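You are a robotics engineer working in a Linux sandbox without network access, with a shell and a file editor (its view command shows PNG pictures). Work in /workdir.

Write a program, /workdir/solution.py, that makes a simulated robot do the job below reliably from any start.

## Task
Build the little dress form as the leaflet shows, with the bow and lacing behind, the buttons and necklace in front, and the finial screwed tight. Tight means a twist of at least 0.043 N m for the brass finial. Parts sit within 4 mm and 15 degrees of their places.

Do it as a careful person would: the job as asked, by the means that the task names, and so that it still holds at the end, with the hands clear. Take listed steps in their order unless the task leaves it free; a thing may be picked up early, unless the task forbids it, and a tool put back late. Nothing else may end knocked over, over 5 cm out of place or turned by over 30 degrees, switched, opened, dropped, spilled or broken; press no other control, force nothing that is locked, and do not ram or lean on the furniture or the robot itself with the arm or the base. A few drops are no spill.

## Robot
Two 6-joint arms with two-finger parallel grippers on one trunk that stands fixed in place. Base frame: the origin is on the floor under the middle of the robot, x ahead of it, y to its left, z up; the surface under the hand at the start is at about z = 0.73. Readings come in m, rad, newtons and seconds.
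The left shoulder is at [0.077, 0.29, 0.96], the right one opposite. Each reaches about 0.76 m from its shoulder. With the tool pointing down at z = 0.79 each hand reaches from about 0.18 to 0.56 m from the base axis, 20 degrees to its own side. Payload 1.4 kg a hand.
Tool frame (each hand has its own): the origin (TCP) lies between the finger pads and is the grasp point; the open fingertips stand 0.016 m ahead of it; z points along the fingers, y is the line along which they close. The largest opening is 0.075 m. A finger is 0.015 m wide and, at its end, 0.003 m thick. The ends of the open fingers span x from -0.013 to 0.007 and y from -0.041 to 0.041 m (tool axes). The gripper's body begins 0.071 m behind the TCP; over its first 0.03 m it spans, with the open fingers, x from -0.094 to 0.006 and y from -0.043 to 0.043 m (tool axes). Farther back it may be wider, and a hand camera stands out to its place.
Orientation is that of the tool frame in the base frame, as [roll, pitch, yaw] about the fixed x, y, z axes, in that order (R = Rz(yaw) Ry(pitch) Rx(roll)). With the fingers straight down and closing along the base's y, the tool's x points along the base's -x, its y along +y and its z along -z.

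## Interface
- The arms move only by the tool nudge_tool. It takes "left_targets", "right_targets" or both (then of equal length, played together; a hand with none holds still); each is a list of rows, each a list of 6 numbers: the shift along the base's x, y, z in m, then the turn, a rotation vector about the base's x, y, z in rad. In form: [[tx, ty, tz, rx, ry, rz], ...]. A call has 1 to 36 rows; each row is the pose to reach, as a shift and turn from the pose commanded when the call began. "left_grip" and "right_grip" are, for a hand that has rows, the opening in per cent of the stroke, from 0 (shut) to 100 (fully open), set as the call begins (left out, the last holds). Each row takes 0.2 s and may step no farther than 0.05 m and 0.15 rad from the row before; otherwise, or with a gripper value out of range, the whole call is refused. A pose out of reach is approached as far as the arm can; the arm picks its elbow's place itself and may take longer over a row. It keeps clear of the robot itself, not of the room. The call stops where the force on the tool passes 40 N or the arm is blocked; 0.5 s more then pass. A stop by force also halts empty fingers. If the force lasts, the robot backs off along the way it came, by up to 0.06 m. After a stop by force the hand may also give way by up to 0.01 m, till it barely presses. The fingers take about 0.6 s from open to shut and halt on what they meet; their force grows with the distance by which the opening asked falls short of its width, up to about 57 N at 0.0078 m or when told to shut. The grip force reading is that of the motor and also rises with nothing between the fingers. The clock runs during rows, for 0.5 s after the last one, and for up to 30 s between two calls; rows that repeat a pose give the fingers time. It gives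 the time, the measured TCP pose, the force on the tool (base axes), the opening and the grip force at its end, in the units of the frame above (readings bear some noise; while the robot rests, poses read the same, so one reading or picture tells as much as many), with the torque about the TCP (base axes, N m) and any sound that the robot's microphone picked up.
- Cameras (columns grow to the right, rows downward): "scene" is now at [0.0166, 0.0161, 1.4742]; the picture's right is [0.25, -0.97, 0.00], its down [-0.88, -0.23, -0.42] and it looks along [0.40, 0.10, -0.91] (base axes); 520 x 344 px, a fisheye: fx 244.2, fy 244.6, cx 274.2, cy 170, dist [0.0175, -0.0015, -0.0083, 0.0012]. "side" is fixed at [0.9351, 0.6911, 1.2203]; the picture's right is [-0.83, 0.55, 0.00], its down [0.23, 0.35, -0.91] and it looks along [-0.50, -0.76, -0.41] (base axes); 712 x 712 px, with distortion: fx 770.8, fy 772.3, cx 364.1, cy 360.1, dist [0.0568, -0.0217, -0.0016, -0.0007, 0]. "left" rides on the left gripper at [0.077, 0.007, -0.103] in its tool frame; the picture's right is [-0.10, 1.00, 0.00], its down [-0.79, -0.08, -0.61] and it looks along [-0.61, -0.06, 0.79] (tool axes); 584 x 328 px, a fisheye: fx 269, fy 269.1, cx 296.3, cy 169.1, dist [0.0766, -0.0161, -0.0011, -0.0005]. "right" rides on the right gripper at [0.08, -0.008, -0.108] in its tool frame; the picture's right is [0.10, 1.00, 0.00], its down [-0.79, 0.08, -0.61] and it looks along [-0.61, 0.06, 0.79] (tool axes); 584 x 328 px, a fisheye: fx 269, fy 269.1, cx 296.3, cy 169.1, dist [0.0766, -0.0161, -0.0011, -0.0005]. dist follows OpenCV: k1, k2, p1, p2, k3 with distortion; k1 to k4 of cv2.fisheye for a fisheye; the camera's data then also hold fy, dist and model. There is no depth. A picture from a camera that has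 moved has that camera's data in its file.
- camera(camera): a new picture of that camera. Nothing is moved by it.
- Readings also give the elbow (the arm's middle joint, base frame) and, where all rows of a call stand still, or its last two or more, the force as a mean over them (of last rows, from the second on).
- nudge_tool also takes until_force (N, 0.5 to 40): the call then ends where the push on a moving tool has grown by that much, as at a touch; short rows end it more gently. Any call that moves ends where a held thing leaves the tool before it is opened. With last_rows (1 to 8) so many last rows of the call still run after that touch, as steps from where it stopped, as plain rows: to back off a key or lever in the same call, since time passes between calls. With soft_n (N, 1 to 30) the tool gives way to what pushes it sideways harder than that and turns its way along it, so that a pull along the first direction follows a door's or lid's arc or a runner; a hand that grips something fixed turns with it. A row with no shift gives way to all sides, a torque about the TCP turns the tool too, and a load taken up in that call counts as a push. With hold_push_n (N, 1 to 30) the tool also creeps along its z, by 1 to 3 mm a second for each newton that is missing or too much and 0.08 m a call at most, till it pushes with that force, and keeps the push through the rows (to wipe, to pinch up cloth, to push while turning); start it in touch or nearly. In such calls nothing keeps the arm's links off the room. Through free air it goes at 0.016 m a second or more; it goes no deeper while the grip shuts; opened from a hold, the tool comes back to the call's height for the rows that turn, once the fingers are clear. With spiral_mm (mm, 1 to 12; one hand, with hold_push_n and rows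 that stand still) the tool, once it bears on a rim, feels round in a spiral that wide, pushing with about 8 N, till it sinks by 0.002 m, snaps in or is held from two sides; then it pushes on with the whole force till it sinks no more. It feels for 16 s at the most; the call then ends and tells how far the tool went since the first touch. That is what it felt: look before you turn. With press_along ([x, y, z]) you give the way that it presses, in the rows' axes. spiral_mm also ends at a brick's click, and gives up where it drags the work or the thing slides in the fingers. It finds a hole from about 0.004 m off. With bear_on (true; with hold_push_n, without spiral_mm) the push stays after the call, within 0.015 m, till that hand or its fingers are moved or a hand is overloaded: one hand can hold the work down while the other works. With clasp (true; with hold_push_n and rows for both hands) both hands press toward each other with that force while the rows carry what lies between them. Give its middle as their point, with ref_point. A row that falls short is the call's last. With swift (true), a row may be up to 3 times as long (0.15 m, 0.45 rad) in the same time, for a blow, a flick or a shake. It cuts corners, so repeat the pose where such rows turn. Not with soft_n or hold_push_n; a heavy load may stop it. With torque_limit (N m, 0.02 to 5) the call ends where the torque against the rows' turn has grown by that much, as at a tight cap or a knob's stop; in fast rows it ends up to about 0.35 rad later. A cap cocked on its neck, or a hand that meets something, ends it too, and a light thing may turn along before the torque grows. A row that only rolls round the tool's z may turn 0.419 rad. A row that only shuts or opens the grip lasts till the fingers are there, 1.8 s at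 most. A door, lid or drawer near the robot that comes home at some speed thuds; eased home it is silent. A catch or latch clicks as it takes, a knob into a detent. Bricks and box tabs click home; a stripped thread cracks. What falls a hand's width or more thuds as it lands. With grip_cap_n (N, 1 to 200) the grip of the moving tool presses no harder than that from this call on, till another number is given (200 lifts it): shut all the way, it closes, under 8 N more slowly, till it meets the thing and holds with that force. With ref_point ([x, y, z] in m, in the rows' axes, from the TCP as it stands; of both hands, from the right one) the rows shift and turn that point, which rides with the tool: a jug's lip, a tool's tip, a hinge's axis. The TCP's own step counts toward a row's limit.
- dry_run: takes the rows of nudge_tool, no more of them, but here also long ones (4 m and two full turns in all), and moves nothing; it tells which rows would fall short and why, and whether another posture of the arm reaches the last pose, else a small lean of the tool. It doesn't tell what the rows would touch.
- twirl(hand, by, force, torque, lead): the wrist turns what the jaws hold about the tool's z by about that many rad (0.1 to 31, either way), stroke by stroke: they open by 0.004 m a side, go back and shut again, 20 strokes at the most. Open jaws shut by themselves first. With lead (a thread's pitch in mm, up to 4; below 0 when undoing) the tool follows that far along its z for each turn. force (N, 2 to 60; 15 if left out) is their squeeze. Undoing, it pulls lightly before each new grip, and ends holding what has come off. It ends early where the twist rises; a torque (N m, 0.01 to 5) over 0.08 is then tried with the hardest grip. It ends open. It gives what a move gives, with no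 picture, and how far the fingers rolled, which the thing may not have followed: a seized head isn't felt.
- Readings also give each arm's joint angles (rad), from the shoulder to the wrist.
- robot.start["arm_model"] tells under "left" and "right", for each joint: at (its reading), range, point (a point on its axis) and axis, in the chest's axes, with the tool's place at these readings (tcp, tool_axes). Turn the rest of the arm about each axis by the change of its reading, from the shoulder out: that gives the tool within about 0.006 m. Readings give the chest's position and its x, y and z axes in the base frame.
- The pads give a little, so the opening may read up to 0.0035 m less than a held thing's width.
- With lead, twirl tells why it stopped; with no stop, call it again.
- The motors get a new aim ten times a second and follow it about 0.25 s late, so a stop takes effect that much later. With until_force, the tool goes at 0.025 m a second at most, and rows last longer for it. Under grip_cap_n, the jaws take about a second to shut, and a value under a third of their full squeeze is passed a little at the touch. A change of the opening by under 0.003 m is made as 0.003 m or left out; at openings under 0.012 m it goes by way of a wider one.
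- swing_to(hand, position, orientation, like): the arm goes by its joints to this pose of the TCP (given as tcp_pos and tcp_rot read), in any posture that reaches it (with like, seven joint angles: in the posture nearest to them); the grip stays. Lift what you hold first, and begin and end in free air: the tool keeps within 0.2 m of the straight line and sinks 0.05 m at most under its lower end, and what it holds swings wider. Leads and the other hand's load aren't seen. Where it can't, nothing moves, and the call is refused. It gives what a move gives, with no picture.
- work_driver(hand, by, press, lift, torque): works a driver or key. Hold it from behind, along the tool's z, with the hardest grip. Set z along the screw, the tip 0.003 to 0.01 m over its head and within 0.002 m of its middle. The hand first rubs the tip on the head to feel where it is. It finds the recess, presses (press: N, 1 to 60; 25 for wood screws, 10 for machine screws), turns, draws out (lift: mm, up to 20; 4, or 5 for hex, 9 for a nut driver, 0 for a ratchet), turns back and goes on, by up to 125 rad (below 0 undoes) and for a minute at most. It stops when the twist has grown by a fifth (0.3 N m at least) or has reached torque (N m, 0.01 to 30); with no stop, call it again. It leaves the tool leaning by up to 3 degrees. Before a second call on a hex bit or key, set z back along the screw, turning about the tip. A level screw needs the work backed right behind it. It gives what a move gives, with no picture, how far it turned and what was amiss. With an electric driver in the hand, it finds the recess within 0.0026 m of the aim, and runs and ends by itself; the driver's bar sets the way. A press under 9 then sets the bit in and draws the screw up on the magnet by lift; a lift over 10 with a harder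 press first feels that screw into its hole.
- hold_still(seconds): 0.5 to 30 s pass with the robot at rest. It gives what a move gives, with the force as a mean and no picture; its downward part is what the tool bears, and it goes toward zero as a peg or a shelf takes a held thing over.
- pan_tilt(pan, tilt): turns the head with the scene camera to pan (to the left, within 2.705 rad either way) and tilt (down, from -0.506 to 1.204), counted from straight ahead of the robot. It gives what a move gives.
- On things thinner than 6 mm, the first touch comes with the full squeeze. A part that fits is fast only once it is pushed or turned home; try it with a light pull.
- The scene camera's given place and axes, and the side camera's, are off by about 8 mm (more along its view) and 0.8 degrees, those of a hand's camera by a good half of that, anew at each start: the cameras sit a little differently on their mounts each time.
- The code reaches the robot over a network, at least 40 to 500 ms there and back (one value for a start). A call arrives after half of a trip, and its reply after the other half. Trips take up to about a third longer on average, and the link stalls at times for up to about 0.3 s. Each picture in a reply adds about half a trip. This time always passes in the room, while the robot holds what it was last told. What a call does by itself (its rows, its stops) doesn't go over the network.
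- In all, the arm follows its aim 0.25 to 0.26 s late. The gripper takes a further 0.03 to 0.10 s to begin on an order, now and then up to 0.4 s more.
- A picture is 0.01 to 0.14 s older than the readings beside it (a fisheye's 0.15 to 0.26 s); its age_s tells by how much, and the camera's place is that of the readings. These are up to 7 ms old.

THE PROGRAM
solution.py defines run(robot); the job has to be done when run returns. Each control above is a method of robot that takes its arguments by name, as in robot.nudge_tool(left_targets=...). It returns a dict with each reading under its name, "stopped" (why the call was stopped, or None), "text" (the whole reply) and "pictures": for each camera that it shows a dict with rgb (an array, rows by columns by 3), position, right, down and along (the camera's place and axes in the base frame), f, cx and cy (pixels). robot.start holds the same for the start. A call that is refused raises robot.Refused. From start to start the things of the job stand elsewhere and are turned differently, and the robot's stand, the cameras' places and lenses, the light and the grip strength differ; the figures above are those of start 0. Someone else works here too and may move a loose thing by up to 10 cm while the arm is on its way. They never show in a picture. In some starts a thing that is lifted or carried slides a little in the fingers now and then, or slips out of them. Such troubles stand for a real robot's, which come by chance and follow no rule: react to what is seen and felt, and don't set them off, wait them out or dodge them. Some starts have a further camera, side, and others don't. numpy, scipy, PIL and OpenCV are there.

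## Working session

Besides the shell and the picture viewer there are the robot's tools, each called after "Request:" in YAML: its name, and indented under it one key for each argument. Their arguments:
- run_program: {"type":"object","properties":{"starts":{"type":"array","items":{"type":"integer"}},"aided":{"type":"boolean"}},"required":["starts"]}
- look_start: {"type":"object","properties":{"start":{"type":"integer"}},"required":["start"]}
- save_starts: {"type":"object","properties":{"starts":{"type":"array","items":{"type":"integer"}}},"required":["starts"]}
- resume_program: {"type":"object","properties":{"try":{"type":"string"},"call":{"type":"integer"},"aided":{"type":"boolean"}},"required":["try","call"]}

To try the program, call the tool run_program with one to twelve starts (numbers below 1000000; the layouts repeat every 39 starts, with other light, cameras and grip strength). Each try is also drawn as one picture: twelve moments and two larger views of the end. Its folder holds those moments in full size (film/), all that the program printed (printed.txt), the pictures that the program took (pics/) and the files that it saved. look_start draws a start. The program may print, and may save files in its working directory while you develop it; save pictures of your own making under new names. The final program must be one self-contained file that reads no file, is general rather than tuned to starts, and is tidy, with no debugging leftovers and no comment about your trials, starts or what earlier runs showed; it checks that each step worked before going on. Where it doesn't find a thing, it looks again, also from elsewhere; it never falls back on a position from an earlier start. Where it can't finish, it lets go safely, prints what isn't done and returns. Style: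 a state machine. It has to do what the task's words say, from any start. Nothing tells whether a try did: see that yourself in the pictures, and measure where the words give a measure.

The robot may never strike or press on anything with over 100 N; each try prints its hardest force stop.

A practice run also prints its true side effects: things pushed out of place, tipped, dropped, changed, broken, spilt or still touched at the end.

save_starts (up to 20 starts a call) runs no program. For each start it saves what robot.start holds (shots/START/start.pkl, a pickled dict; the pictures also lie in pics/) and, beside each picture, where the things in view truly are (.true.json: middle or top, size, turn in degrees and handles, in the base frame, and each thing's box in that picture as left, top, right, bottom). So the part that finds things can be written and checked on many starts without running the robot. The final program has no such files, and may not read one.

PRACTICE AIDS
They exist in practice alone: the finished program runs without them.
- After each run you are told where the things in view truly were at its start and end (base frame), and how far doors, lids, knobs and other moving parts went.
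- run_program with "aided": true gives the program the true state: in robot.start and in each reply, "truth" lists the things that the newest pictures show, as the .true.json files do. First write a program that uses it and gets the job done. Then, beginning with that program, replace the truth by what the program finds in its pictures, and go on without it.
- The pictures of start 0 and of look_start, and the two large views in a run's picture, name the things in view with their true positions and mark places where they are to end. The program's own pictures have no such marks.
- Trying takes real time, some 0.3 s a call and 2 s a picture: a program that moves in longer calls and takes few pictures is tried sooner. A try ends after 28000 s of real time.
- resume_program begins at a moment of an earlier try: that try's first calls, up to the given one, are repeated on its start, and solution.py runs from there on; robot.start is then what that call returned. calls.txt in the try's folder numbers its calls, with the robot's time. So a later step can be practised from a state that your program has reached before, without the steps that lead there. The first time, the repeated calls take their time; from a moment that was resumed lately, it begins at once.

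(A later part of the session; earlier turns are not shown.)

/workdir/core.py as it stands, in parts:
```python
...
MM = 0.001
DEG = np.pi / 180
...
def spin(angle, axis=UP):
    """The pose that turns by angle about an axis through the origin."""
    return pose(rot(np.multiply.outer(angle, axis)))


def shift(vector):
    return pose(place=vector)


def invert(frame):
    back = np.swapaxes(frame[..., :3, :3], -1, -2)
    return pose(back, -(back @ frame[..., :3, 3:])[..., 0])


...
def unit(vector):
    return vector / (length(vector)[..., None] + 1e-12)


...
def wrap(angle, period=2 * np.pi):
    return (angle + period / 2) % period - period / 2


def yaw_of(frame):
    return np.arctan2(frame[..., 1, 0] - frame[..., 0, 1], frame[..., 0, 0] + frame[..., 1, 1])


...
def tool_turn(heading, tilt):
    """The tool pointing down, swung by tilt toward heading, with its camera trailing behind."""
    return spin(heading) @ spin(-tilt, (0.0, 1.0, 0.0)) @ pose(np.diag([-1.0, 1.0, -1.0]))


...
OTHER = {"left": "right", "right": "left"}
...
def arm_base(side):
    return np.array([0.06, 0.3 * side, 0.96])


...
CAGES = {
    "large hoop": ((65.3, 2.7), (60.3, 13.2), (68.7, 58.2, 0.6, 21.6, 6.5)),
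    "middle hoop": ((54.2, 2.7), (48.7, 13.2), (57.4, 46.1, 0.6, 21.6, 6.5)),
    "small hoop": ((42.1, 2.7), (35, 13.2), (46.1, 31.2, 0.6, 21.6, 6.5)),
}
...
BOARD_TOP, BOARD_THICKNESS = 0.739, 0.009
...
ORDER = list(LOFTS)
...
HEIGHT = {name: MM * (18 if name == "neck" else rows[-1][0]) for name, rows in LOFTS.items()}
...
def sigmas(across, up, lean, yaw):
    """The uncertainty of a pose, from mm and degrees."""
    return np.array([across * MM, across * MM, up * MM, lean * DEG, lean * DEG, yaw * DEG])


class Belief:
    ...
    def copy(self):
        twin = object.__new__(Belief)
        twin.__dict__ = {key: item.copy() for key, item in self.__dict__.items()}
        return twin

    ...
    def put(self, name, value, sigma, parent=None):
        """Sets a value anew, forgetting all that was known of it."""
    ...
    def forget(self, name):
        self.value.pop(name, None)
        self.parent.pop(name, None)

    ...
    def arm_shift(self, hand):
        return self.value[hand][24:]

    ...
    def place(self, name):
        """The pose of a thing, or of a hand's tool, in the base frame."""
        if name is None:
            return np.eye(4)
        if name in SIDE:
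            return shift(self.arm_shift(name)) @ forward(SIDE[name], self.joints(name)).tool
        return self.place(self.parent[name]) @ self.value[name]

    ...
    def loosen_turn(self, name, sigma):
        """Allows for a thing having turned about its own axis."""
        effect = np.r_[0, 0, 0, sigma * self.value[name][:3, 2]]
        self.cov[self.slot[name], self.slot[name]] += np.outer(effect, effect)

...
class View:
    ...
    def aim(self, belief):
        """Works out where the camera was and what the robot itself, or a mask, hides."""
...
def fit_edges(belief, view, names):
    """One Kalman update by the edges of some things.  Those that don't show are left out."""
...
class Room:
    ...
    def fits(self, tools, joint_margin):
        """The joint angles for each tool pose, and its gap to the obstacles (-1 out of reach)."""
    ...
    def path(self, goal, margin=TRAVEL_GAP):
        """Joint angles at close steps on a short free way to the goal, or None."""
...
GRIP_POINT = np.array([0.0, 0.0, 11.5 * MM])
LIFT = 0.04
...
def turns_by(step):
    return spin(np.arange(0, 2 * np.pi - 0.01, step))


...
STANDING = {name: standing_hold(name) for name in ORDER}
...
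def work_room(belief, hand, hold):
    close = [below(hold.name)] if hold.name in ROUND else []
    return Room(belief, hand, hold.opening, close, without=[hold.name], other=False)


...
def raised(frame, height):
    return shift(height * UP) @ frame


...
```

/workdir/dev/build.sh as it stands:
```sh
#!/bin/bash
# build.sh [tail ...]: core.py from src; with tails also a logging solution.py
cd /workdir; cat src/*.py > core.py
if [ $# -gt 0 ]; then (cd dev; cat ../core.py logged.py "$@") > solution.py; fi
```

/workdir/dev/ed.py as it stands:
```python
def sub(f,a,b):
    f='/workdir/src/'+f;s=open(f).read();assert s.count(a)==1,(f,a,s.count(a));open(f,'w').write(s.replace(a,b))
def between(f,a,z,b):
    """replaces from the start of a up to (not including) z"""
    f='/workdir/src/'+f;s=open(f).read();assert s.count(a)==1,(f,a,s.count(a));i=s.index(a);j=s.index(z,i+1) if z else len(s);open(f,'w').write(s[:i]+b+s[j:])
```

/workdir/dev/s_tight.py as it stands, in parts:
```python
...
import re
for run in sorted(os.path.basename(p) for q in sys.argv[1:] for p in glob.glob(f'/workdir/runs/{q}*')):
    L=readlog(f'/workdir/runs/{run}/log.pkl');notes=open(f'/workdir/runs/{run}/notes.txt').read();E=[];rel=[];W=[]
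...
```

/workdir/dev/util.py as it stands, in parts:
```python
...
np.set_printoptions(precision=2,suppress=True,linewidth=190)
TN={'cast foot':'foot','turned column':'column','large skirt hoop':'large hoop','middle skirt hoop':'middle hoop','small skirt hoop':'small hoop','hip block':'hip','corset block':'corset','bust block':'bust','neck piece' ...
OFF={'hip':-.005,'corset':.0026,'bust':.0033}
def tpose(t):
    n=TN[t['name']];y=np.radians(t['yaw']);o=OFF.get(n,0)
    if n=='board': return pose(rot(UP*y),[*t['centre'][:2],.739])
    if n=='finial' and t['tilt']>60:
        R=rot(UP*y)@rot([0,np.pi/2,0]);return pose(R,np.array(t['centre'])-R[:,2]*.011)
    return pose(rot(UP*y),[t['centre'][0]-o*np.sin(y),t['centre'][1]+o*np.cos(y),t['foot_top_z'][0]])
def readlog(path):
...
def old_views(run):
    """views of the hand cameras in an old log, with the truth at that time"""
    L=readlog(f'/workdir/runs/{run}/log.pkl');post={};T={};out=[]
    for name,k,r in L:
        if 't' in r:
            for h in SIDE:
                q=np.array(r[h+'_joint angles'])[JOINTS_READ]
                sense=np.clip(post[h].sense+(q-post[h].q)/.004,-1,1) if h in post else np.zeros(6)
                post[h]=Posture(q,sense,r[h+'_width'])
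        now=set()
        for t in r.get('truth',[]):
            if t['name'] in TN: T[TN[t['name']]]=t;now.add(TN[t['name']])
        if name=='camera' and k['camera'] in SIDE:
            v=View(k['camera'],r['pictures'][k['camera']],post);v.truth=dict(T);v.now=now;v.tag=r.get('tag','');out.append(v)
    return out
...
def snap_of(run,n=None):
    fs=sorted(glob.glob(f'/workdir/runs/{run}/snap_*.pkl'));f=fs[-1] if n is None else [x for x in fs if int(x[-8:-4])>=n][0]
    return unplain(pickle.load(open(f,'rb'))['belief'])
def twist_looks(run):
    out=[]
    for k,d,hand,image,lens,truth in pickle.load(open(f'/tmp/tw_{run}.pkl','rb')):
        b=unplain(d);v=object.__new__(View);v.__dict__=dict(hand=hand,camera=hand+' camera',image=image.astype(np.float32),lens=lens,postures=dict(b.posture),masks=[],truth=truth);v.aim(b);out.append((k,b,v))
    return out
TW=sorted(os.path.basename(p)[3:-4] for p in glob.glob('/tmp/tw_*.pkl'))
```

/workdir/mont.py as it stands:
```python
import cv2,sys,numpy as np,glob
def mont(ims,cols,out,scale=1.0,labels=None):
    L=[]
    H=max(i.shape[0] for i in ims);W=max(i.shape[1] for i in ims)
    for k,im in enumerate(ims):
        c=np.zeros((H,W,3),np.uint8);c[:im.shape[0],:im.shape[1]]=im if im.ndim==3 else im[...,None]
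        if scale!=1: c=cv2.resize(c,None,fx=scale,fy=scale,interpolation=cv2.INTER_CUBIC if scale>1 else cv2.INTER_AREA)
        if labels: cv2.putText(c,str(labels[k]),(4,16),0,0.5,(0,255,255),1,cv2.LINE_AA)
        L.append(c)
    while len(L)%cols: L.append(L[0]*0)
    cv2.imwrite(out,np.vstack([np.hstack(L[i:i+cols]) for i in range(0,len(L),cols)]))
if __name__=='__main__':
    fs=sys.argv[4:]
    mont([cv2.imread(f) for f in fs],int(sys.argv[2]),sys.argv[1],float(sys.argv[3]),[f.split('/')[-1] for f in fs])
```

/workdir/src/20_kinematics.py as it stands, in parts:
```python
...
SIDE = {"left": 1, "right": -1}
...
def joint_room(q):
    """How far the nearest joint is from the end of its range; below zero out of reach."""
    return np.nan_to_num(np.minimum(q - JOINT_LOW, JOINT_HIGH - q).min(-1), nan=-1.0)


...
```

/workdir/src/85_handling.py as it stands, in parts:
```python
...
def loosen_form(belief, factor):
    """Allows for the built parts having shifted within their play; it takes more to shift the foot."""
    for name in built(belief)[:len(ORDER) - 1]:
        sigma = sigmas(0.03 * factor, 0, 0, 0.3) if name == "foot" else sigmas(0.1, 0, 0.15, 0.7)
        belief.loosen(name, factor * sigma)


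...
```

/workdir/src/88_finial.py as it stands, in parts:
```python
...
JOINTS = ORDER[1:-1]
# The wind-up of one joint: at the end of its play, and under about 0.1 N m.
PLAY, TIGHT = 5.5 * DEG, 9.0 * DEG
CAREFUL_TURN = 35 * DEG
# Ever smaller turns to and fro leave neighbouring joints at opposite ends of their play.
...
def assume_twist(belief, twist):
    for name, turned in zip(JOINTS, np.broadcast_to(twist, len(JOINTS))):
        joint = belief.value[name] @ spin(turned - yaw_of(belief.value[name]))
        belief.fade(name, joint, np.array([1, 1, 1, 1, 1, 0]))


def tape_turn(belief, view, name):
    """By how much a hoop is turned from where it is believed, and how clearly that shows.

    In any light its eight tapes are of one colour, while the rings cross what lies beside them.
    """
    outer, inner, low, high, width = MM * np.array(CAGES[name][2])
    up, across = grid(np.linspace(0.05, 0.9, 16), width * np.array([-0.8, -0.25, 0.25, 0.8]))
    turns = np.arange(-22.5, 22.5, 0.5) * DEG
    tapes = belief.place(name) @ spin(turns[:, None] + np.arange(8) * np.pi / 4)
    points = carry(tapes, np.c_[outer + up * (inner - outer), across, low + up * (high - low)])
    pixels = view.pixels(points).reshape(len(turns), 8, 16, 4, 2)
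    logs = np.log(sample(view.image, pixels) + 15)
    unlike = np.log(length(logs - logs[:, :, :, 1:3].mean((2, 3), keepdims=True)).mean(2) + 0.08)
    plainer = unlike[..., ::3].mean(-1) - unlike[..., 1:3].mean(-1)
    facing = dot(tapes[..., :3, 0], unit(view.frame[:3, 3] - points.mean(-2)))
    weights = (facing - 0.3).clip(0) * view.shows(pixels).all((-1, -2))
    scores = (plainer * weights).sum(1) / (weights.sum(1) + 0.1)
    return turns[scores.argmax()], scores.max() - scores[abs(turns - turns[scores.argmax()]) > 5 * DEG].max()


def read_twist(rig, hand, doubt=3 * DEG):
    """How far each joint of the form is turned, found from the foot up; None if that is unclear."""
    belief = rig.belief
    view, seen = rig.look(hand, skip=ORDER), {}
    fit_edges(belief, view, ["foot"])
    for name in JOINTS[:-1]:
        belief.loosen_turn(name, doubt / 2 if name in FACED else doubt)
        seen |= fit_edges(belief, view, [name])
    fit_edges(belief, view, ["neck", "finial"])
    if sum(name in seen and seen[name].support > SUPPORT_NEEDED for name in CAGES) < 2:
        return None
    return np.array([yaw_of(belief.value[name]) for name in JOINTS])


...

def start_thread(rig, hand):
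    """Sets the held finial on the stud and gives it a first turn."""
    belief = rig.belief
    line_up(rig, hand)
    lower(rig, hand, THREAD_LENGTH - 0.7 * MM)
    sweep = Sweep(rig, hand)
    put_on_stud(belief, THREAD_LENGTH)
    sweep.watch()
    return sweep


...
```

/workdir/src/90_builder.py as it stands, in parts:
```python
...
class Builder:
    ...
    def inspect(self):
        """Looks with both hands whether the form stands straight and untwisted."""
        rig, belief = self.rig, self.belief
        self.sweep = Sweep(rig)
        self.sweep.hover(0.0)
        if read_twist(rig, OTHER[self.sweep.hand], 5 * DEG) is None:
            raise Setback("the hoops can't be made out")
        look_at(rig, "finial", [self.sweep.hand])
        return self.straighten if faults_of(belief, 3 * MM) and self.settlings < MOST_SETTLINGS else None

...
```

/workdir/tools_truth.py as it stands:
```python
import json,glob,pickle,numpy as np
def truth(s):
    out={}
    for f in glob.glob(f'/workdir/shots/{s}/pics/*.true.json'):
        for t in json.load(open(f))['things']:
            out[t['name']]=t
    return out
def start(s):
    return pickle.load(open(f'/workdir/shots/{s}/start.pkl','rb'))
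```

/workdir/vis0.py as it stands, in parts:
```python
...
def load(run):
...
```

```bash
cd /workdir/dev; export OMP_NUM_THREADS=1 OPENBLAS_NUM_THREADS=1; python3 - <<'EOF'
from ed import *
between('88_finial.py','def read_twist(','def start_thread(','''def read_twist(rig, hand):
    """How far each joint of the form is turned, found from the foot up; None if that is unclear."""
    belief, clear = rig.belief, 0
    view = rig.look(hand, skip=ORDER)
    fit_edges(belief, view, ["foot", "column"])
    for name in JOINTS[1:-1]:
        turn, clearness = tape_turn(belief, view, name) if name in CAGES else (0.0, 0.0)
        clear += clearness > 0.7
        belief.value[name] = belief.value[name] @ spin(turn * (clearness > 0.7))
        belief.loosen_turn(name, 1.5 * DEG if clearness > 0.7 else 2.5 * DEG)
        fit_edges(belief, view, [name])
    fit_edges(belief, view, ["neck", "finial"])
    twist = np.array([yaw_of(belief.value[name]) for name in JOINTS])
    lowest = twist[:2].sum()
    twist[:2] = np.clip(lowest / 2, -SLIPPING, SLIPPING)
    belief.value["foot"] = belief.value["foot"] @ spin(lowest - twist[:2].sum())
    for name, turned in zip(JOINTS[:2], twist):
        belief.value[name] = belief.value[name] @ spin(turned - yaw_of(belief.value[name]))
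    return twist if clear > 1 else None


def wind_up(twist):
    """The clockwise turn of one joint, from those up to the top hoop, which show best."""
    return -np.average(twist[:4], weights=(1, 1, 2, 2))


''')
sub('88_finial.py','''# The wind-up of one joint: at the end of its play, and under about 0.1 N m.
PLAY, TIGHT = 5.5 * DEG, 9.0 * DEG
''','''# The wind-up of one joint: at the end of its play, under about 0.1 N m, and where the foot slips.
PLAY, TIGHT, SLIPPING = 5.5 * DEG, 9.0 * DEG, 12.0 * DEG
''')
sub('88_finial.py','''    turns = np.arange(-22.5, 22.5, 0.5) * DEG
''','''    turns = np.arange(-22.5, 22.5, 0.5) * DEG
    view.aim(belief)
''')
sub('85_handling.py','sigmas(0.03 * factor, 0, 0, 0.3)','factor * sigmas(0.03, 0, 0, 0.03)')
sub('90_builder.py','read_twist(rig, OTHER[self.sweep.hand], 5 * DEG)','read_twist(rig, OTHER[self.sweep.hand])')
EOF
bash build.sh
cat > s_tape.py <<'EOF'
from util import *
class R:
    def look(s,hand,skip=()): return s.v
for run in TW:
    E=[];E2=[];un=0;F=[]
    for k,b,v in twist_looks(run):
        T=v.truth
        if 'foot' not in T: continue
        b.value['foot']=b.value['foot']@spin(wrap(np.radians(T['foot']['yaw'])-yaw_of(b.place('foot')),np.pi/2))
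        assume_twist(b,-PLAY);loosen_form(b,1.5);r=R();r.belief=b;r.v=v;tw=read_twist(r,v.hand)
        if tw is None: un+=1;continue
        true=-wrap(T['small hoop']['yaw']-T['foot']['yaw']+25,90)/4+25/4
        E.append([wrap(np.degrees(yaw_of(b.place(n)))-T[n]['yaw'],45) for n in CAGES])
        if true>5: E2.append((true,np.degrees(wind_up(tw))-true))
    E=np.array(E);E2=np.array(E2)
    if len(E2): print(run,len(E),'unclear',un,'mean',E.mean(0),'max',abs(E).max(0),'wind err',E2[:,1].mean().round(2),E2[:,1].min().round(2),E2[:,1].max().round(2),'tight',E2[E2[:,0]>7].round(1).tolist(),flush=True)
EOF
python3 s_tape.py; for r in ../runs/0{29,30,31}*; do echo $r $(awk '/STATE screw/{if(n>1)c++; n=0; s++} / twist /{n++} END{print s, c+1}' $r/notes.txt); done
```

```text
028_start10 13 unclear 12 mean [-0.36 -0.05 -0.13] max [5.83 0.6  0.6 ] wind err 0.03 -0.06 0.09 tight []
028_start2 24 unclear 0 mean [-0.14 -0.09 -0.01] max [6.17 0.67 0.98] wind err 0.13 -0.24 0.67 tight [[9.0, 0.4], [10.0, 0.7]]
028_start24 10 unclear 14 mean [-0.53  0.02  0.15] max [6.76 0.6  0.71] wind err -0.11 -0.26 -0.0 tight []
029_start1 25 unclear 0 mean [0.23 0.32 0.29] max [0.79 0.66 0.82] wind err -0.13 -0.38 0.12 tight [[8.0, -0.4], [10.5, -0.2]]
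029_start39 21 unclear 5 mean [-0.04 -0.03 -0.17] max [0.81 0.65 0.78] wind err 0.04 -0.35 0.25 tight [[9.2, -0.2], [10.5, -0.3]]
029_start52 25 unclear 0 mean [0.26 0.14 0.17] max [0.81 1.1  0.59] wind err -0.04 -0.29 0.07 tight [[7.5, -0.0], [10.2, -0.3]]
029_start56 24 unclear 2 mean [-0.2  -0.5   0.05] max [0.9  1.14 0.74] wind err -0.12 -0.27 0.02 tight []
029_start65 24 unclear 1 mean [-0.53 -0.52 -0.29] max [1.04 0.95 0.87] wind err 0.01 -0.3 0.21 tight [[9.0, -0.2], [10.5, -0.3]]
029_start76 23 unclear 0 mean [0.35 0.38 0.39] max [0.74 1.07 0.9 ] wind err -0.09 -0.22 0.02 tight []
030_start46 25 unclear 0 mean [ 0.06  0.27 -0.14] max [0.64 0.92 0.69] wind err 0.06 -0.31 0.21 tight [[9.2, -0.3]]
030_start58 26 unclear 0 mean [ 0.31 -0.21  0.1 ] max [11.34  0.98  1.04] wind err -0.02 -0.54 1.88 tight [[9.5, -0.5], [10.5, 1.9]]
030_start62 26 unclear 0 mean [-0.14  0.05 -0.15] max [5.05 0.56 0.62] wind err -0.0 -0.32 0.22 tight [[9.0, -0.3], [10.5, -0.3]]
030_start67 25 unclear 0 mean [ 0.69 -0.   -0.05] max [6.08 0.66 0.94] wind err 0.14 -0.1 0.75 tight [[7.8, -0.1], [9.8, 0.7]]
030_start71 25 unclear 2 mean [-0.67 -0.37  0.03] max [1.13 1.14 1.06] wind err -0.11 -0.22 0.01 tight [[9.2, -0.2]]
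030_start76 27 unclear 0 mean [ 0.5   0.51 -0.12] max [0.92 0.94 1.07] wind err 0.04 -0.18 0.19 tight [[8.8, -0.1], [10.5, -0.1]]
031_start3 27 unclear 0 mean [-0.05 -0.1  -0.1 ] max [0.57 0.88 0.82] wind err -0.09 -0.15 -0.05 tight [[7.8, -0.1], [10.2, -0.1]]
031_start4 26 unclear 0 mean [-0.41 -0.37 -0.05] max [0.88 1.23 1.58] wind err -0.13 -0.32 0.14 tight [[7.8, 0.1], [10.0, -0.3]]
031_start67 27 unclear 0 mean [0.23 0.02 0.01] max [0.83 0.77 0.81] wind err -0.06 -0.47 0.14 tight [[8.5, -0.2], [10.5, -0.5]]
031_start8 28 unclear 0 mean [-2.04  0.13  0.57] max [22.25  0.63  1.42] wind err -1.47 -10.5 -0.09 tight [[8.0, -0.3], [10.8, -0.4], [11.2, -0.4], [9.8, -0.4], [10.8, -0.6], [11.8, -0.4], [10.0, -0.4], [12.0, -0.8], [17.2, -10.5], [17.2, -9.7]]
031_start9 28 unclear 0 mean [-1.32 -0.29 -0.15] max [17.22  0.97  1.39] wind err -0.64 -9.86 0.2 tight [[7.5, -0.3], [7.8, -0.4], [8.0, 0.1], [8.2, -0.0], [10.0, -0.5], [10.8, -0.4], [10.8, 0.1], [11.2, -0.3], [17.0, -9.9]]
../runs/029_start1 22 4
../runs/029_start39 22 6
../runs/029_start52 22 4
../runs/029_start56 22 6
../runs/029_start65 22 5
../runs/029_start76 20 1
../runs/030_start46 22 5
../runs/030_start58 22 6
../runs/030_start62 22 7
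../runs/030_start67 22 6
../runs/030_start71 22 8
../runs/030_start76 22 8
../runs/031_start3 22 7
../runs/031_start4 22 7
../runs/031_start6 1
../runs/031_start67 22 8
../runs/031_start8 24 8
../runs/031_start9 23 8
```

```bash
cd /workdir/dev; export OMP_NUM_THREADS=1 OPENBLAS_NUM_THREADS=1; cat ../src/20_kinematics.py; python3 - <<'EOF'
from util import *
b=snap_of('031_start6',156)
print({h:b.value[h][:6]*57.3 for h in SIDE},{h:b.arm_shift(h)*1000 for h in SIDE})
n='large hoop';hold=STANDING[n];print(b.place(n)[:3,3],np.degrees(yaw_of(b.place(n))))
tilt=np.degrees(np.arctan2(-hold.grasps[:,2,0],-hold.grasps[:,2,2]));print(tilt)
for h in SIDE:
    room=work_room(b,h,hold)
    for sk in (0,-10,10,-20,20,-30,30,45):
        tools=b.place(n)@spin(sk*DEG)@hold.turns[:,None]@hold.grasps
        q,g=room.fits(tools,0.0);jr=room.joint_room(q);q2,g2=room.fits(raised(tools,LIFT),0.);jr2=room.joint_room(q2)
        for i,j in zip(*np.nonzero(jr>0)): print(h,sk,i,round(tilt[j]),'jr %.2f gap %.1f above %.2f %.1f'%(jr[i,j],g[i,j]*1000,jr2[i,j],g2[i,j]*1000),q[i,j])
EOF
```

```text
# ---------------------------------------------------------------------------------------
# The arms' kinematics and bulk.
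# ---------------------------------------------------------------------------------------

SIDE = {"left": 1, "right": -1}
OTHER = {"left": "right", "right": "left"}
JOINTS_READ = [0, 1, 3, 4, 5, 6]
JOINT_LOW = np.array([-1.9, -1.3, 0.42, -1.536, 0.035, -2.059])
JOINT_HIGH = np.array([1.9, 2.059, 2.95, 1.536, 3.107, 2.059])
UPPER_ARM, FOREARM, FOREARM_BEND = 0.264, np.hypot(0.245, 0.06), np.arctan2(0.06, 0.245)
SHOULDER_OUT, WRIST_LINK = 0.02, 0.074
WRIST_IN_TOOL = np.array([-0.044, 0.0, -0.1663])
LINK_WEIGHTS = 9.81 * np.array([0.0, 1.47, 0.98, 0.47, 0.4, 0.7])
STROKE = 0.075

Chain = namedtuple("Chain", "tool pivots axes")


def arm_base(side):
    return np.array([0.06, 0.3 * side, 0.96])


def forward(side, q):
    """The tool's pose and each joint's pivot and axis at the joint angles q."""
    cos, sin = np.cos, np.sin
    q1, q2, q3, q4, q5, q6 = np.moveaxis(np.asarray(q, float)[..., None], -2, 0)
    out = np.concatenate([cos(q1), -side * sin(q1), 0 * q1], -1)
    across = np.concatenate([side * sin(q1), cos(q1), 0 * q1], -1)
    shoulder = arm_base(side) + SHOULDER_OUT * out
    elbow = shoulder + UPPER_ARM * (sin(q2) * out + cos(q2) * UP)
    slope = q2 + q3 - FOREARM_BEND
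    knuckle = elbow + FOREARM * (sin(slope) * out + cos(slope) * UP)
    pitch = q2 + q3 + q4
    link, hinge = sin(pitch) * out + cos(pitch) * UP, cos(pitch) * out - sin(pitch) * UP
    wrist = knuckle + WRIST_LINK * link
    z = sin(q5) * link - side * cos(q5) * across
    flank = sin(q5) * across + side * cos(q5) * link
    x, y = cos(q6) * hinge - side * sin(q6) * flank, cos(q6) * flank + side * sin(q6) * hinge
    turn = np.stack([x, y, z], -1)
    pivots = np.stack([arm_base(side) + 0 * out, shoulder, elbow, knuckle, wrist, wrist], -2)
    axes = np.stack([-side * UP + 0 * out, across, across, across, -side * hinge, -side * z], -2)
    return Chain(pose(turn, wrist - turn @ WRIST_IN_TOOL), pivots, axes)


def inverse(side, tool):
    """The joint angles that reach a tool pose; NaN where it is too far."""
    x, z = tool[..., :3, 0], tool[..., :3, 2]
    wrist = tool[..., :3, 3] + tool[..., :3, :3] @ WRIST_IN_TOOL - arm_base(side)
    out = unit(wrist * [1, 1, 0])
    across = np.cross(UP, out)
    sideways = dot(z, across)
    link = unit(z - sideways[..., None] * across)
    knuckle = wrist - WRIST_LINK * link
    reach, height = dot(knuckle, out) - SHOULDER_OUT, knuckle[..., 2]
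    fold = (reach**2 + height**2 - UPPER_ARM**2 - FOREARM**2) / (2 * UPPER_ARM * FOREARM)
    fold = np.where(abs(fold) < 1, np.arccos(np.clip(fold, -1, 1)), np.nan)
    q2 = np.arctan2(reach, height) - np.arctan2(FOREARM * np.sin(fold),
                                                UPPER_ARM + FOREARM * np.cos(fold))
    q3 = fold + FOREARM_BEND
    pitch = np.arctan2(dot(link, out), link[..., 2]) % (2 * np.pi)
    hinge = np.cross(across, link)
    roll = np.arctan2(dot(x, np.cross(z, hinge)), dot(x, hinge))
    return np.stack([-side * np.arctan2(out[..., 1], out[..., 0]), q2, q3, pitch - q2 - q3,
                     np.pi / 2 + side * np.arcsin(np.clip(sideways, -1, 1)), -side * roll], -1)


def joint_room(q):
    """How far the nearest joint is from the end of its range; below zero out of reach."""
    return np.nan_to_num(np.minimum(q - JOINT_LOW, JOINT_HIGH - q).min(-1), nan=-1.0)


def gravity_torques(chain):
    pivots, ahead = chain.pivots, chain.tool[..., None, :3, 2]
    centres = np.concatenate([(pivots[..., :4, :] + pivots[..., 1:5, :]) / 2,
                              pivots[..., 4:, :] + [[0.02], [0.08]] * ahead], -2)
    moments = np.flip(np.cumsum(np.flip(centres * LINK_WEIGHTS[:, None], -2), -2), -2)
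    borne = np.cumsum(LINK_WEIGHTS[::-1])[::-1]
    return dot(chain.axes, np.cross(moments - pivots * borne[:, None], -UP))


def camera_mount(side):
    along, right = np.array([-0.6095, -0.0595 * side, 0.7905]), np.array([-0.0975 * side, 0.9953, 0])
    turn = rot(rotvec(np.stack([right, np.cross(along, right), along], -1)))
    return pose(turn, [0.0798, 0.0078 * side, -0.108])


# Balls (x, y, z, radius in mm, tool frame) that fill a shut finger and the rest of the hand.
FINGER_BALLS = MM * np.array([
    (4.5, 1.5, 14.5, 1.5), (-3, 1.5, 14.5, 1.5), (4, 2.2, 6, 2.5), (-10, 2.2, 6, 2.5),
    (3, 3, -4, 4), (-8, 3, -4, 4), (-18, 3, -4, 4), (1, 4.5, -16, 6), (-13, 4.5, -16, 6),
    (-27, 4.5, -16, 6), (-2, 8, -30, 10), (-21, 8, -30, 10), (-39, 8, -30, 10),
    (-5, 12, -45, 14), (-30, 12, -45, 14), (-55, 12, -45, 14),
    (-7, 13, -63, 16), (-32, 13, -63, 16), (-57, 13, -63, 16), (-80, 13, -63, 16)])
HAND_BALLS = MM * np.array(
    [(x, y, -84, 21) for x in (-8, -44, -80) for y in (-33, 0, 33)]
    + [(-44, 0, -112, 35), (-44, 0, -142, 36), (-44, 0, -172, 42), (-82, 0, -106, 21),
       (5, 0, -118, 11), (26, 0, -116, 11), (47, 0, -114, 11), (66, 0, -112, 14),
       (84, 0, -112, 25)])


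def hand_balls(width):
    finger = FINGER_BALLS + [0, width / 2, 0, 0]
    return np.vstack([finger, finger * [1, -1, 1, 1], HAND_BALLS])


def arm_balls(side, q, riders):
    """Centres and radii of balls round the arm's links and of those that ride on its tool."""
    chain = forward(side, q)
    _, shoulder, elbow, knuckle, wrist, _ = np.moveaxis(chain.pivots, -2, 0)
    hinge = side * chain.axes[..., 4, :]
    crook = elbow + 0.06 * np.cross(unit(knuckle - elbow), chain.axes[..., 2, :])
    links = [wrist + 0.052 * hinge, knuckle + 0.03 * hinge, knuckle, elbow]
    links += [crook + share * (knuckle - crook) for share in (0.1, 0.35, 0.6, 0.8)]
    links += [shoulder + share * (elbow - shoulder) for share in (0.5, 0.75)]
    radii = np.r_[riders[:, 3], 0.042, 0.04, 0.045, 0.055, [0.046] * 6]
    return np.concatenate([carry(chain.tool, riders[:, :3]), np.stack(links, -2)], -2), radii


{'left': array([ 0.15, -0.13, -0.32, -4.  ,  0.46,  3.37]), 'right': array([ 0.22, -0.02, -0.32, -1.32,  1.38, -2.62])} {'left': array([-4.31,  5.6 ,  2.87]), 'right': array([6.37, 6.68, 1.12])}
[0.71 0.   0.74] -120.08881914196998
[-45. -40. -35. -30. -25. -20. -15. -10.  -5.  -0.   5.  10.  15.  20.  25.  30.  35.  40.  45.  50.  55.  60.  65.  70.]
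left 0 1 60 jr 0.26 gap -4.9 above 0.27 30.8 [ 0.41  1.42  0.67  0.01  1.47 -0.06]
left 0 1 65 jr 0.44 gap -17.9 above 0.47 22.1 [ 0.41  1.36  0.86 -0.21  1.47 -0.05]
left 0 1 70 jr 0.56 gap -30.6 above 0.60 9.4 [ 0.41  1.35  0.97 -0.4   1.46 -0.04]
left -10 1 60 jr 0.14 gap -14.3 above 0.15 16.1 [ 0.37  1.47  0.55  0.09  1.29 -0.17]
left -10 1 65 jr 0.36 gap -21.4 above 0.39 4.5 [ 0.37  1.4   0.77 -0.15  1.27 -0.14]
left -10 1 70 jr 0.48 gap -30.6 above 0.53 -4.8 [ 0.36  1.38  0.9  -0.34  1.25 -0.12]
left 10 1 60 jr 0.26 gap -4.9 above 0.28 35.1 [0.45 1.41 0.68 0.01 1.66 0.05]
left 10 1 65 jr 0.44 gap -17.9 above 0.47 22.1 [ 0.45  1.36  0.86 -0.21  1.66  0.04]
left 10 1 70 jr 0.56 gap -30.6 above 0.60 9.4 [ 0.45  1.35  0.97 -0.4   1.67  0.04]
left -20 1 65 jr 0.15 gap -31.3 above 0.19 -1.3 [ 0.33  1.5   0.56  0.01  1.08 -0.25]
left -20 1 70 jr 0.32 gap -30.6 above 0.37 -12.4 [ 0.32  1.45  0.73 -0.21  1.05 -0.21]
left 20 1 60 jr 0.15 gap -4.9 above 0.17 35.1 [0.49 1.47 0.57 0.08 1.84 0.16]
left 20 1 65 jr 0.37 gap -17.9 above 0.40 22.1 [ 0.49  1.4   0.78 -0.15  1.86  0.14]
left 20 1 70 jr 0.49 gap -30.6 above 0.53 9.4 [ 0.5   1.38  0.91 -0.34  1.87  0.12]
left 30 1 65 jr 0.17 gap -17.9 above 0.21 22.1 [ 0.53  1.49  0.58 -0.    2.05  0.24]
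left 30 1 70 jr 0.33 gap -30.7 above 0.38 9.3 [ 0.54  1.45  0.75 -0.22  2.07  0.2 ]
right 0 2 70 jr 0.22 gap -30.8 above 0.27 9.2 [ 0.29  1.49  0.63 -0.08  0.87 -0.31]
right -10 2 60 jr 0.15 gap -5.0 above 0.15 35.0 [ 0.34  1.46  0.56  0.14  1.12 -0.29]
right -10 2 65 jr 0.36 gap -18.0 above 0.38 22.0 [ 0.33  1.39  0.77 -0.09  1.09 -0.25]
right -10 2 70 jr 0.48 gap -30.7 above 0.52 9.3 [ 0.32  1.37  0.89 -0.29  1.06 -0.21]
right -20 2 55 jr 0.06 gap 8.0 above 0.04 36.4 [ 0.38  1.47  0.48  0.26  1.31 -0.18]
right -20 2 60 jr 0.35 gap -5.0 above 0.36 32.6 [ 0.38  1.37  0.77 -0.01  1.29 -0.16]
right -20 2 65 jr 0.51 gap -18.0 above 0.53 22.0 [ 0.37  1.33  0.92 -0.22  1.28 -0.14]
right -20 2 70 jr 0.61 gap -30.7 above 0.65 9.3 [ 0.36  1.32  1.02 -0.4   1.26 -0.12]
right 20 1 70 jr 0.22 gap -30.6 above 0.27 9.4 [ 0.58  1.49  0.63 -0.08  2.27  0.31]
right -30 2 55 jr 0.20 gap 4.9 above 0.18 24.0 [ 0.42  1.41  0.61  0.16  1.48 -0.06]
right -30 2 60 jr 0.43 gap -5.6 above 0.44 19.3 [ 0.41  1.33  0.84 -0.08  1.48 -0.05]
right -30 2 65 jr 0.57 gap -18.0 above 0.59 18.5 [ 0.41  1.3   0.99 -0.28  1.47 -0.05]
right -30 2 70 jr 0.67 gap -30.7 above 0.70 8.1 [ 0.41  1.29  1.08 -0.46  1.47 -0.04]
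right 30 1 60 jr 0.15 gap -5.0 above 0.15 35.0 [0.53 1.46 0.56 0.14 2.02 0.29]
right 30 1 65 jr 0.36 gap -17.9 above 0.38 22.1 [ 0.54  1.39  0.77 -0.1   2.06  0.25]
right 30 1 70 jr 0.48 gap -30.7 above 0.52 9.3 [ 0.55  1.37  0.89 -0.29  2.08  0.21]
right 45 1 55 jr 0.16 gap 8.0 above 0.14 29.3 [0.47 1.43 0.57 0.19 1.74 0.12]
right 45 1 60 jr 0.40 gap -5.0 above 0.41 25.0 [ 0.47  1.34  0.82 -0.05  1.76  0.11]
right 45 1 65 jr 0.55 gap -17.9 above 0.57 20.8 [ 0.48  1.31  0.96 -0.26  1.77  0.09]
right 45 1 70 jr 0.65 gap -30.7 above 0.68 9.3 [ 0.48  1.3   1.06 -0.44  1.78  0.08]
```

```bash
cd /workdir/dev; export OMP_NUM_THREADS=1 OPENBLAS_NUM_THREADS=1; cat t_plan.py; python3 - <<'EOF'
from util import *
import json
rows=[]
for s in range(39):
    T={}
    for f in glob.glob(f'/workdir/shots/{s}/pics/*.true.json'):
        d=json.load(open(f))
        for t in (d if isinstance(d,list) else d.get('things',d)):
            if t['name'] in TN: T[TN[t['name']]]=t
    rows.append((s,{n:min(np.hypot(*(np.array(t['centre'][:2])-arm_base(side)[:2])) for side in (1,-1)) for n,t in T.items() if n!='board'}))
for n in ORDER:
    r=sorted([(d[n],s) for s,d in rows if n in d],reverse=True)[:6];print(n,[(round(a,3),s) for a,s in r])
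EOF
```

```text
from util import *
import tools_truth as tt
def truth_belief(s):
    T={TN[n]:t for n,t in tt.truth(s).items() if n in TN};b=Belief()
    for h in SIDE: b.move_arm(h,Posture(PARKED[h],np.zeros(6),STROKE))
    B=tpose(T['board']) if 'board' in T else tpose(T['foot'])@shift([0,.03,0]);B[2,3]=BOARD_TOP;b.put('board',B,np.zeros(6))
    for n in ORDER:
        X=invert(B)@tpose(T[n]);t=T[n]
        if 3<t['tilt']<60:
            spot=X[:2,3];beyond=abs(spot)-BOARD_HALF;out=np.r_[np.sign(spot)*(beyond==beyond.max()),0]
            X=shift(np.r_[spot,-.003])@spin(t['tilt']*DEG,np.cross(UP,out))@pose(X[:3,:3])
        b.put(n,X,np.zeros(6),'board')
    return b
def tilt_of(T): return np.degrees(np.arctan2(-T[2,0],-T[2,2]))
def sk(m):
    a=round(np.degrees(wrap(yaw_of(m.turn),np.pi/2)));return f'[SK{a}]' if a and m.hold.name not in ROUND else ''
if __name__=='__main__':
  for s in map(int,sys.argv[1:]):
    b=truth_belief(s);o=[];t0=time.time();R=np.random.default_rng(0)
    for n in ORDER[:0:-1]:
        for k in range(3):
            m=direct_move(b,n)
            if m is None or m.ease<EASY_ENOUGH:
                t1=time.time();m2=staging_move(b,n,R)
                if m2 is None: o.append(f'{n[:3]} NOSTAGE({m.ease if m else 0:.2f})');break
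                o.append(f'{n[:3]}>{m2.hand[0]}{tilt_of(b.place(n)@m2.turn@m2.grasp):.0f}/{tilt_of(m2.spot@m2.grasp):.0f}:{m2.ease:.2f}{sk(m2)}({time.time()-t1:.0f}s)')
                X=m2.spot
                if lean_of(X)<1: X=shift(np.r_[X[:2,3],BOARD_TOP])@spin(yaw_of(X))
                b.put(n,invert(b.place('board'))@X,np.zeros(6),'board')
    o.append('||')
    for n in ORDER[1:]:
        m=direct_move(b,n);o.append(f'{m.hand[0]}{tilt_of(m.grasp):.0f}:{m.ease:.1f}{sk(m)}' if m else n[:3]+':NONE')
    print(s,' '.join(o),f'{time.time()-t0:.0f}s')
foot [(np.float64(0.499), 36), (np.float64(0.499), 28), (np.float64(0.499), 11), (np.float64(0.498), 6), (np.float64(0.498), 0), (np.float64(0.49), 12)]
column [(np.float64(0.466), 2), (np.float64(0.433), 5), (np.float64(0.429), 14), (np.float64(0.414), 26), (np.float64(0.413), 29), (np.float64(0.407), 0)]
large hoop [(np.float64(0.703), 6), (np.float64(0.703), 0), (np.float64(0.658), 13), (np.float64(0.658), 5), (np.float64(0.655), 26), (np.float64(0.654), 2)]
middle hoop [(np.float64(0.48), 1), (np.float64(0.457), 10), (np.float64(0.446), 27), (np.float64(0.439), 35), (np.float64(0.427), 16), (np.float64(0.399), 6)]
small hoop [(np.float64(0.565), 6), (np.float64(0.545), 13), (np.float64(0.545), 5), (np.float64(0.526), 0), (np.float64(0.514), 26), (np.float64(0.504), 25)]
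hip [(np.float64(0.415), 13), (np.float64(0.413), 12), (np.float64(0.405), 31), (np.float64(0.405), 3), (np.float64(0.4), 20), (np.float64(0.397), 25)]
corset [(np.float64(0.604), 22), (np.float64(0.597), 12), (np.float64(0.593), 36), (np.float64(0.593), 11), (np.float64(0.586), 0), (np.float64(0.565), 9)]
bust [(np.float64(0.675), 0), (np.float64(0.649), 26), (np.float64(0.634), 25), (np.float64(0.625), 20), (np.float64(0.623), 2), (np.float64(0.62), 9)]
neck [(np.float64(0.532), 10), (np.float64(0.507), 22), (np.float64(0.5), 1), (np.float64(0.488), 27), (np.float64(0.485), 11), (np.float64(0.481), 6)]
finial [(np.float64(0.492), 5), (np.float64(0.471), 0), (np.float64(0.466), 2), (np.float64(0.456), 9), (np.float64(0.453), 31), (np.float64(0.452), 6)]
```

```bash
cd /workdir/dev; export OMP_NUM_THREADS=1 OPENBLAS_NUM_THREADS=1; cat > s_reach.py <<'EOF'
from util import *
import tools_truth as tt
n='large hoop'
LAY={s:{TN[k]:t for k,t in tt.truth(s).items() if k in TN} for s in (0,6)}
def margin(b,tilts,skews,room_j,gapw,back=0.,up=0.):
    tools=tool_turn(0*tilts,tilts*DEG);grasps=shift(np.array([-back,0,HEIGHT[n]+8.6*MM+up]))@tools@shift(-GRIP_POINT);best=-99
    for h in SIDE:
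        room=work_room(b,h,STANDING[n]);out=unit((b.place(n)[:3,3]-arm_base(SIDE[h]))*(1,1,0))
        T=(b.place(n)@spin(skews*DEG)[:,None,None]@turns_by(np.pi/2)[:,None]@grasps).reshape(-1,4,4);T=T[T[:,:3,2]@out>.5]
        for d in range(24,-20,-1):
            q,g=room.fits(shift(d*MM*out)@T,room_j)
            if (g>gapw).any(): best=max(best,d);break
    return best
for run in sorted(os.path.basename(p) for q in ('029','030','031') for p in glob.glob(f'/workdir/runs/{q}*')):
    b=snap_of(run,150);L=readlog(f'/workdir/runs/{run}/log.pkl')[:40];tf=[t for x in L for t in x[2].get('truth',[]) or [] if t['name']=='cast foot'][0]
    off=b.place('foot')[:3,3]-tpose(tf)[:3,3];o=[]
    for s in (0,6):
        c=b.copy()
        for p in ORDER[1:]: c.forget(p)
        B=tpose(LAY[s]['foot'])@shift([0,.03,0]);B[2,3]=BOARD_TOP;B=shift(off*(1,1,0))@B;c.put('board',B,np.zeros(6))
        for p in ORDER: c.put(p,invert(B)@shift(off*(1,1,0))@tpose(LAY[s][p]),np.zeros(6),'board')
        sk=np.array([0,-10,10,-20,20.]);sk2=np.r_[sk,-30,30]
        o.append((margin(c,np.arange(45,66,5.),sk,.08,4.5*MM),margin(c,np.arange(50,62,1.),sk,.08,4.5*MM),margin(c,np.arange(50,62,1.),sk2,.08,4.5*MM),margin(c,np.arange(50,62,1.),sk2,.08,4.5*MM,3*MM,1.5*MM)))
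    print(run,off*1000,o,flush=True)
EOF
python3 s_reach.py
```

```text
029_start1 [10.1  -2.8   0.16] [(8, 11, 11, 14), (8, 11, 11, 14)]
029_start39 [5.14 2.36 0.29] [(9, 12, 12, 15), (9, 12, 12, 15)]
029_start52 [1.94 5.93 0.14] [(14, 17, 17, 20), (14, 17, 17, 20)]
029_start56 [-4.49 -1.45  0.25] [(13, 16, 16, 19), (13, 16, 16, 19)]
029_start65 [5.25 2.12 0.22] [(17, 20, 20, 23), (17, 20, 20, 23)]
029_start76 [-2.15  1.15  0.15] [(20, 23, 23, 24), (20, 23, 23, 24)]
030_start46 [ 5.   -0.71  0.17] [(21, 24, 24, 24), (21, 24, 24, 24)]
030_start58 [4.23 1.15 0.11] [(7, 10, 15, 18), (7, 10, 15, 18)]
030_start62 [1.51 0.66 0.16] [(9, 12, 12, 15), (9, 12, 12, 15)]
030_start67 [7.98 3.   0.14] [(-2, 1, 1, 4), (-2, 1, 1, 4)]
030_start71 [ 3.39 -3.99  0.24] [(15, 18, 18, 21), (15, 18, 18, 21)]
030_start76 [-2.45  0.91  0.33] [(20, 23, 23, 24), (20, 23, 23, 24)]
031_start3 [2.78 2.36 0.33] [(5, 8, 9, 12), (5, 8, 9, 12)]
031_start4 [-2.98 -6.28  0.17] [(14, 17, 17, 20), (14, 17, 17, 20)]
031_start6 [11.52  1.86  0.32] [(-2, 1, 7, 10), (-2, 1, 7, 10)]
031_start67 [7.63 3.26 0.15] [(-2, 1, 1, 5), (-2, 1, 1, 5)]
031_start8 [6.49 1.87 0.13] [(1, 4, 4, 7), (1, 4, 4, 7)]
031_start9 [-5.25 -4.57  0.19] [(7, 10, 10, 13), (7, 10, 10, 13)]
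```

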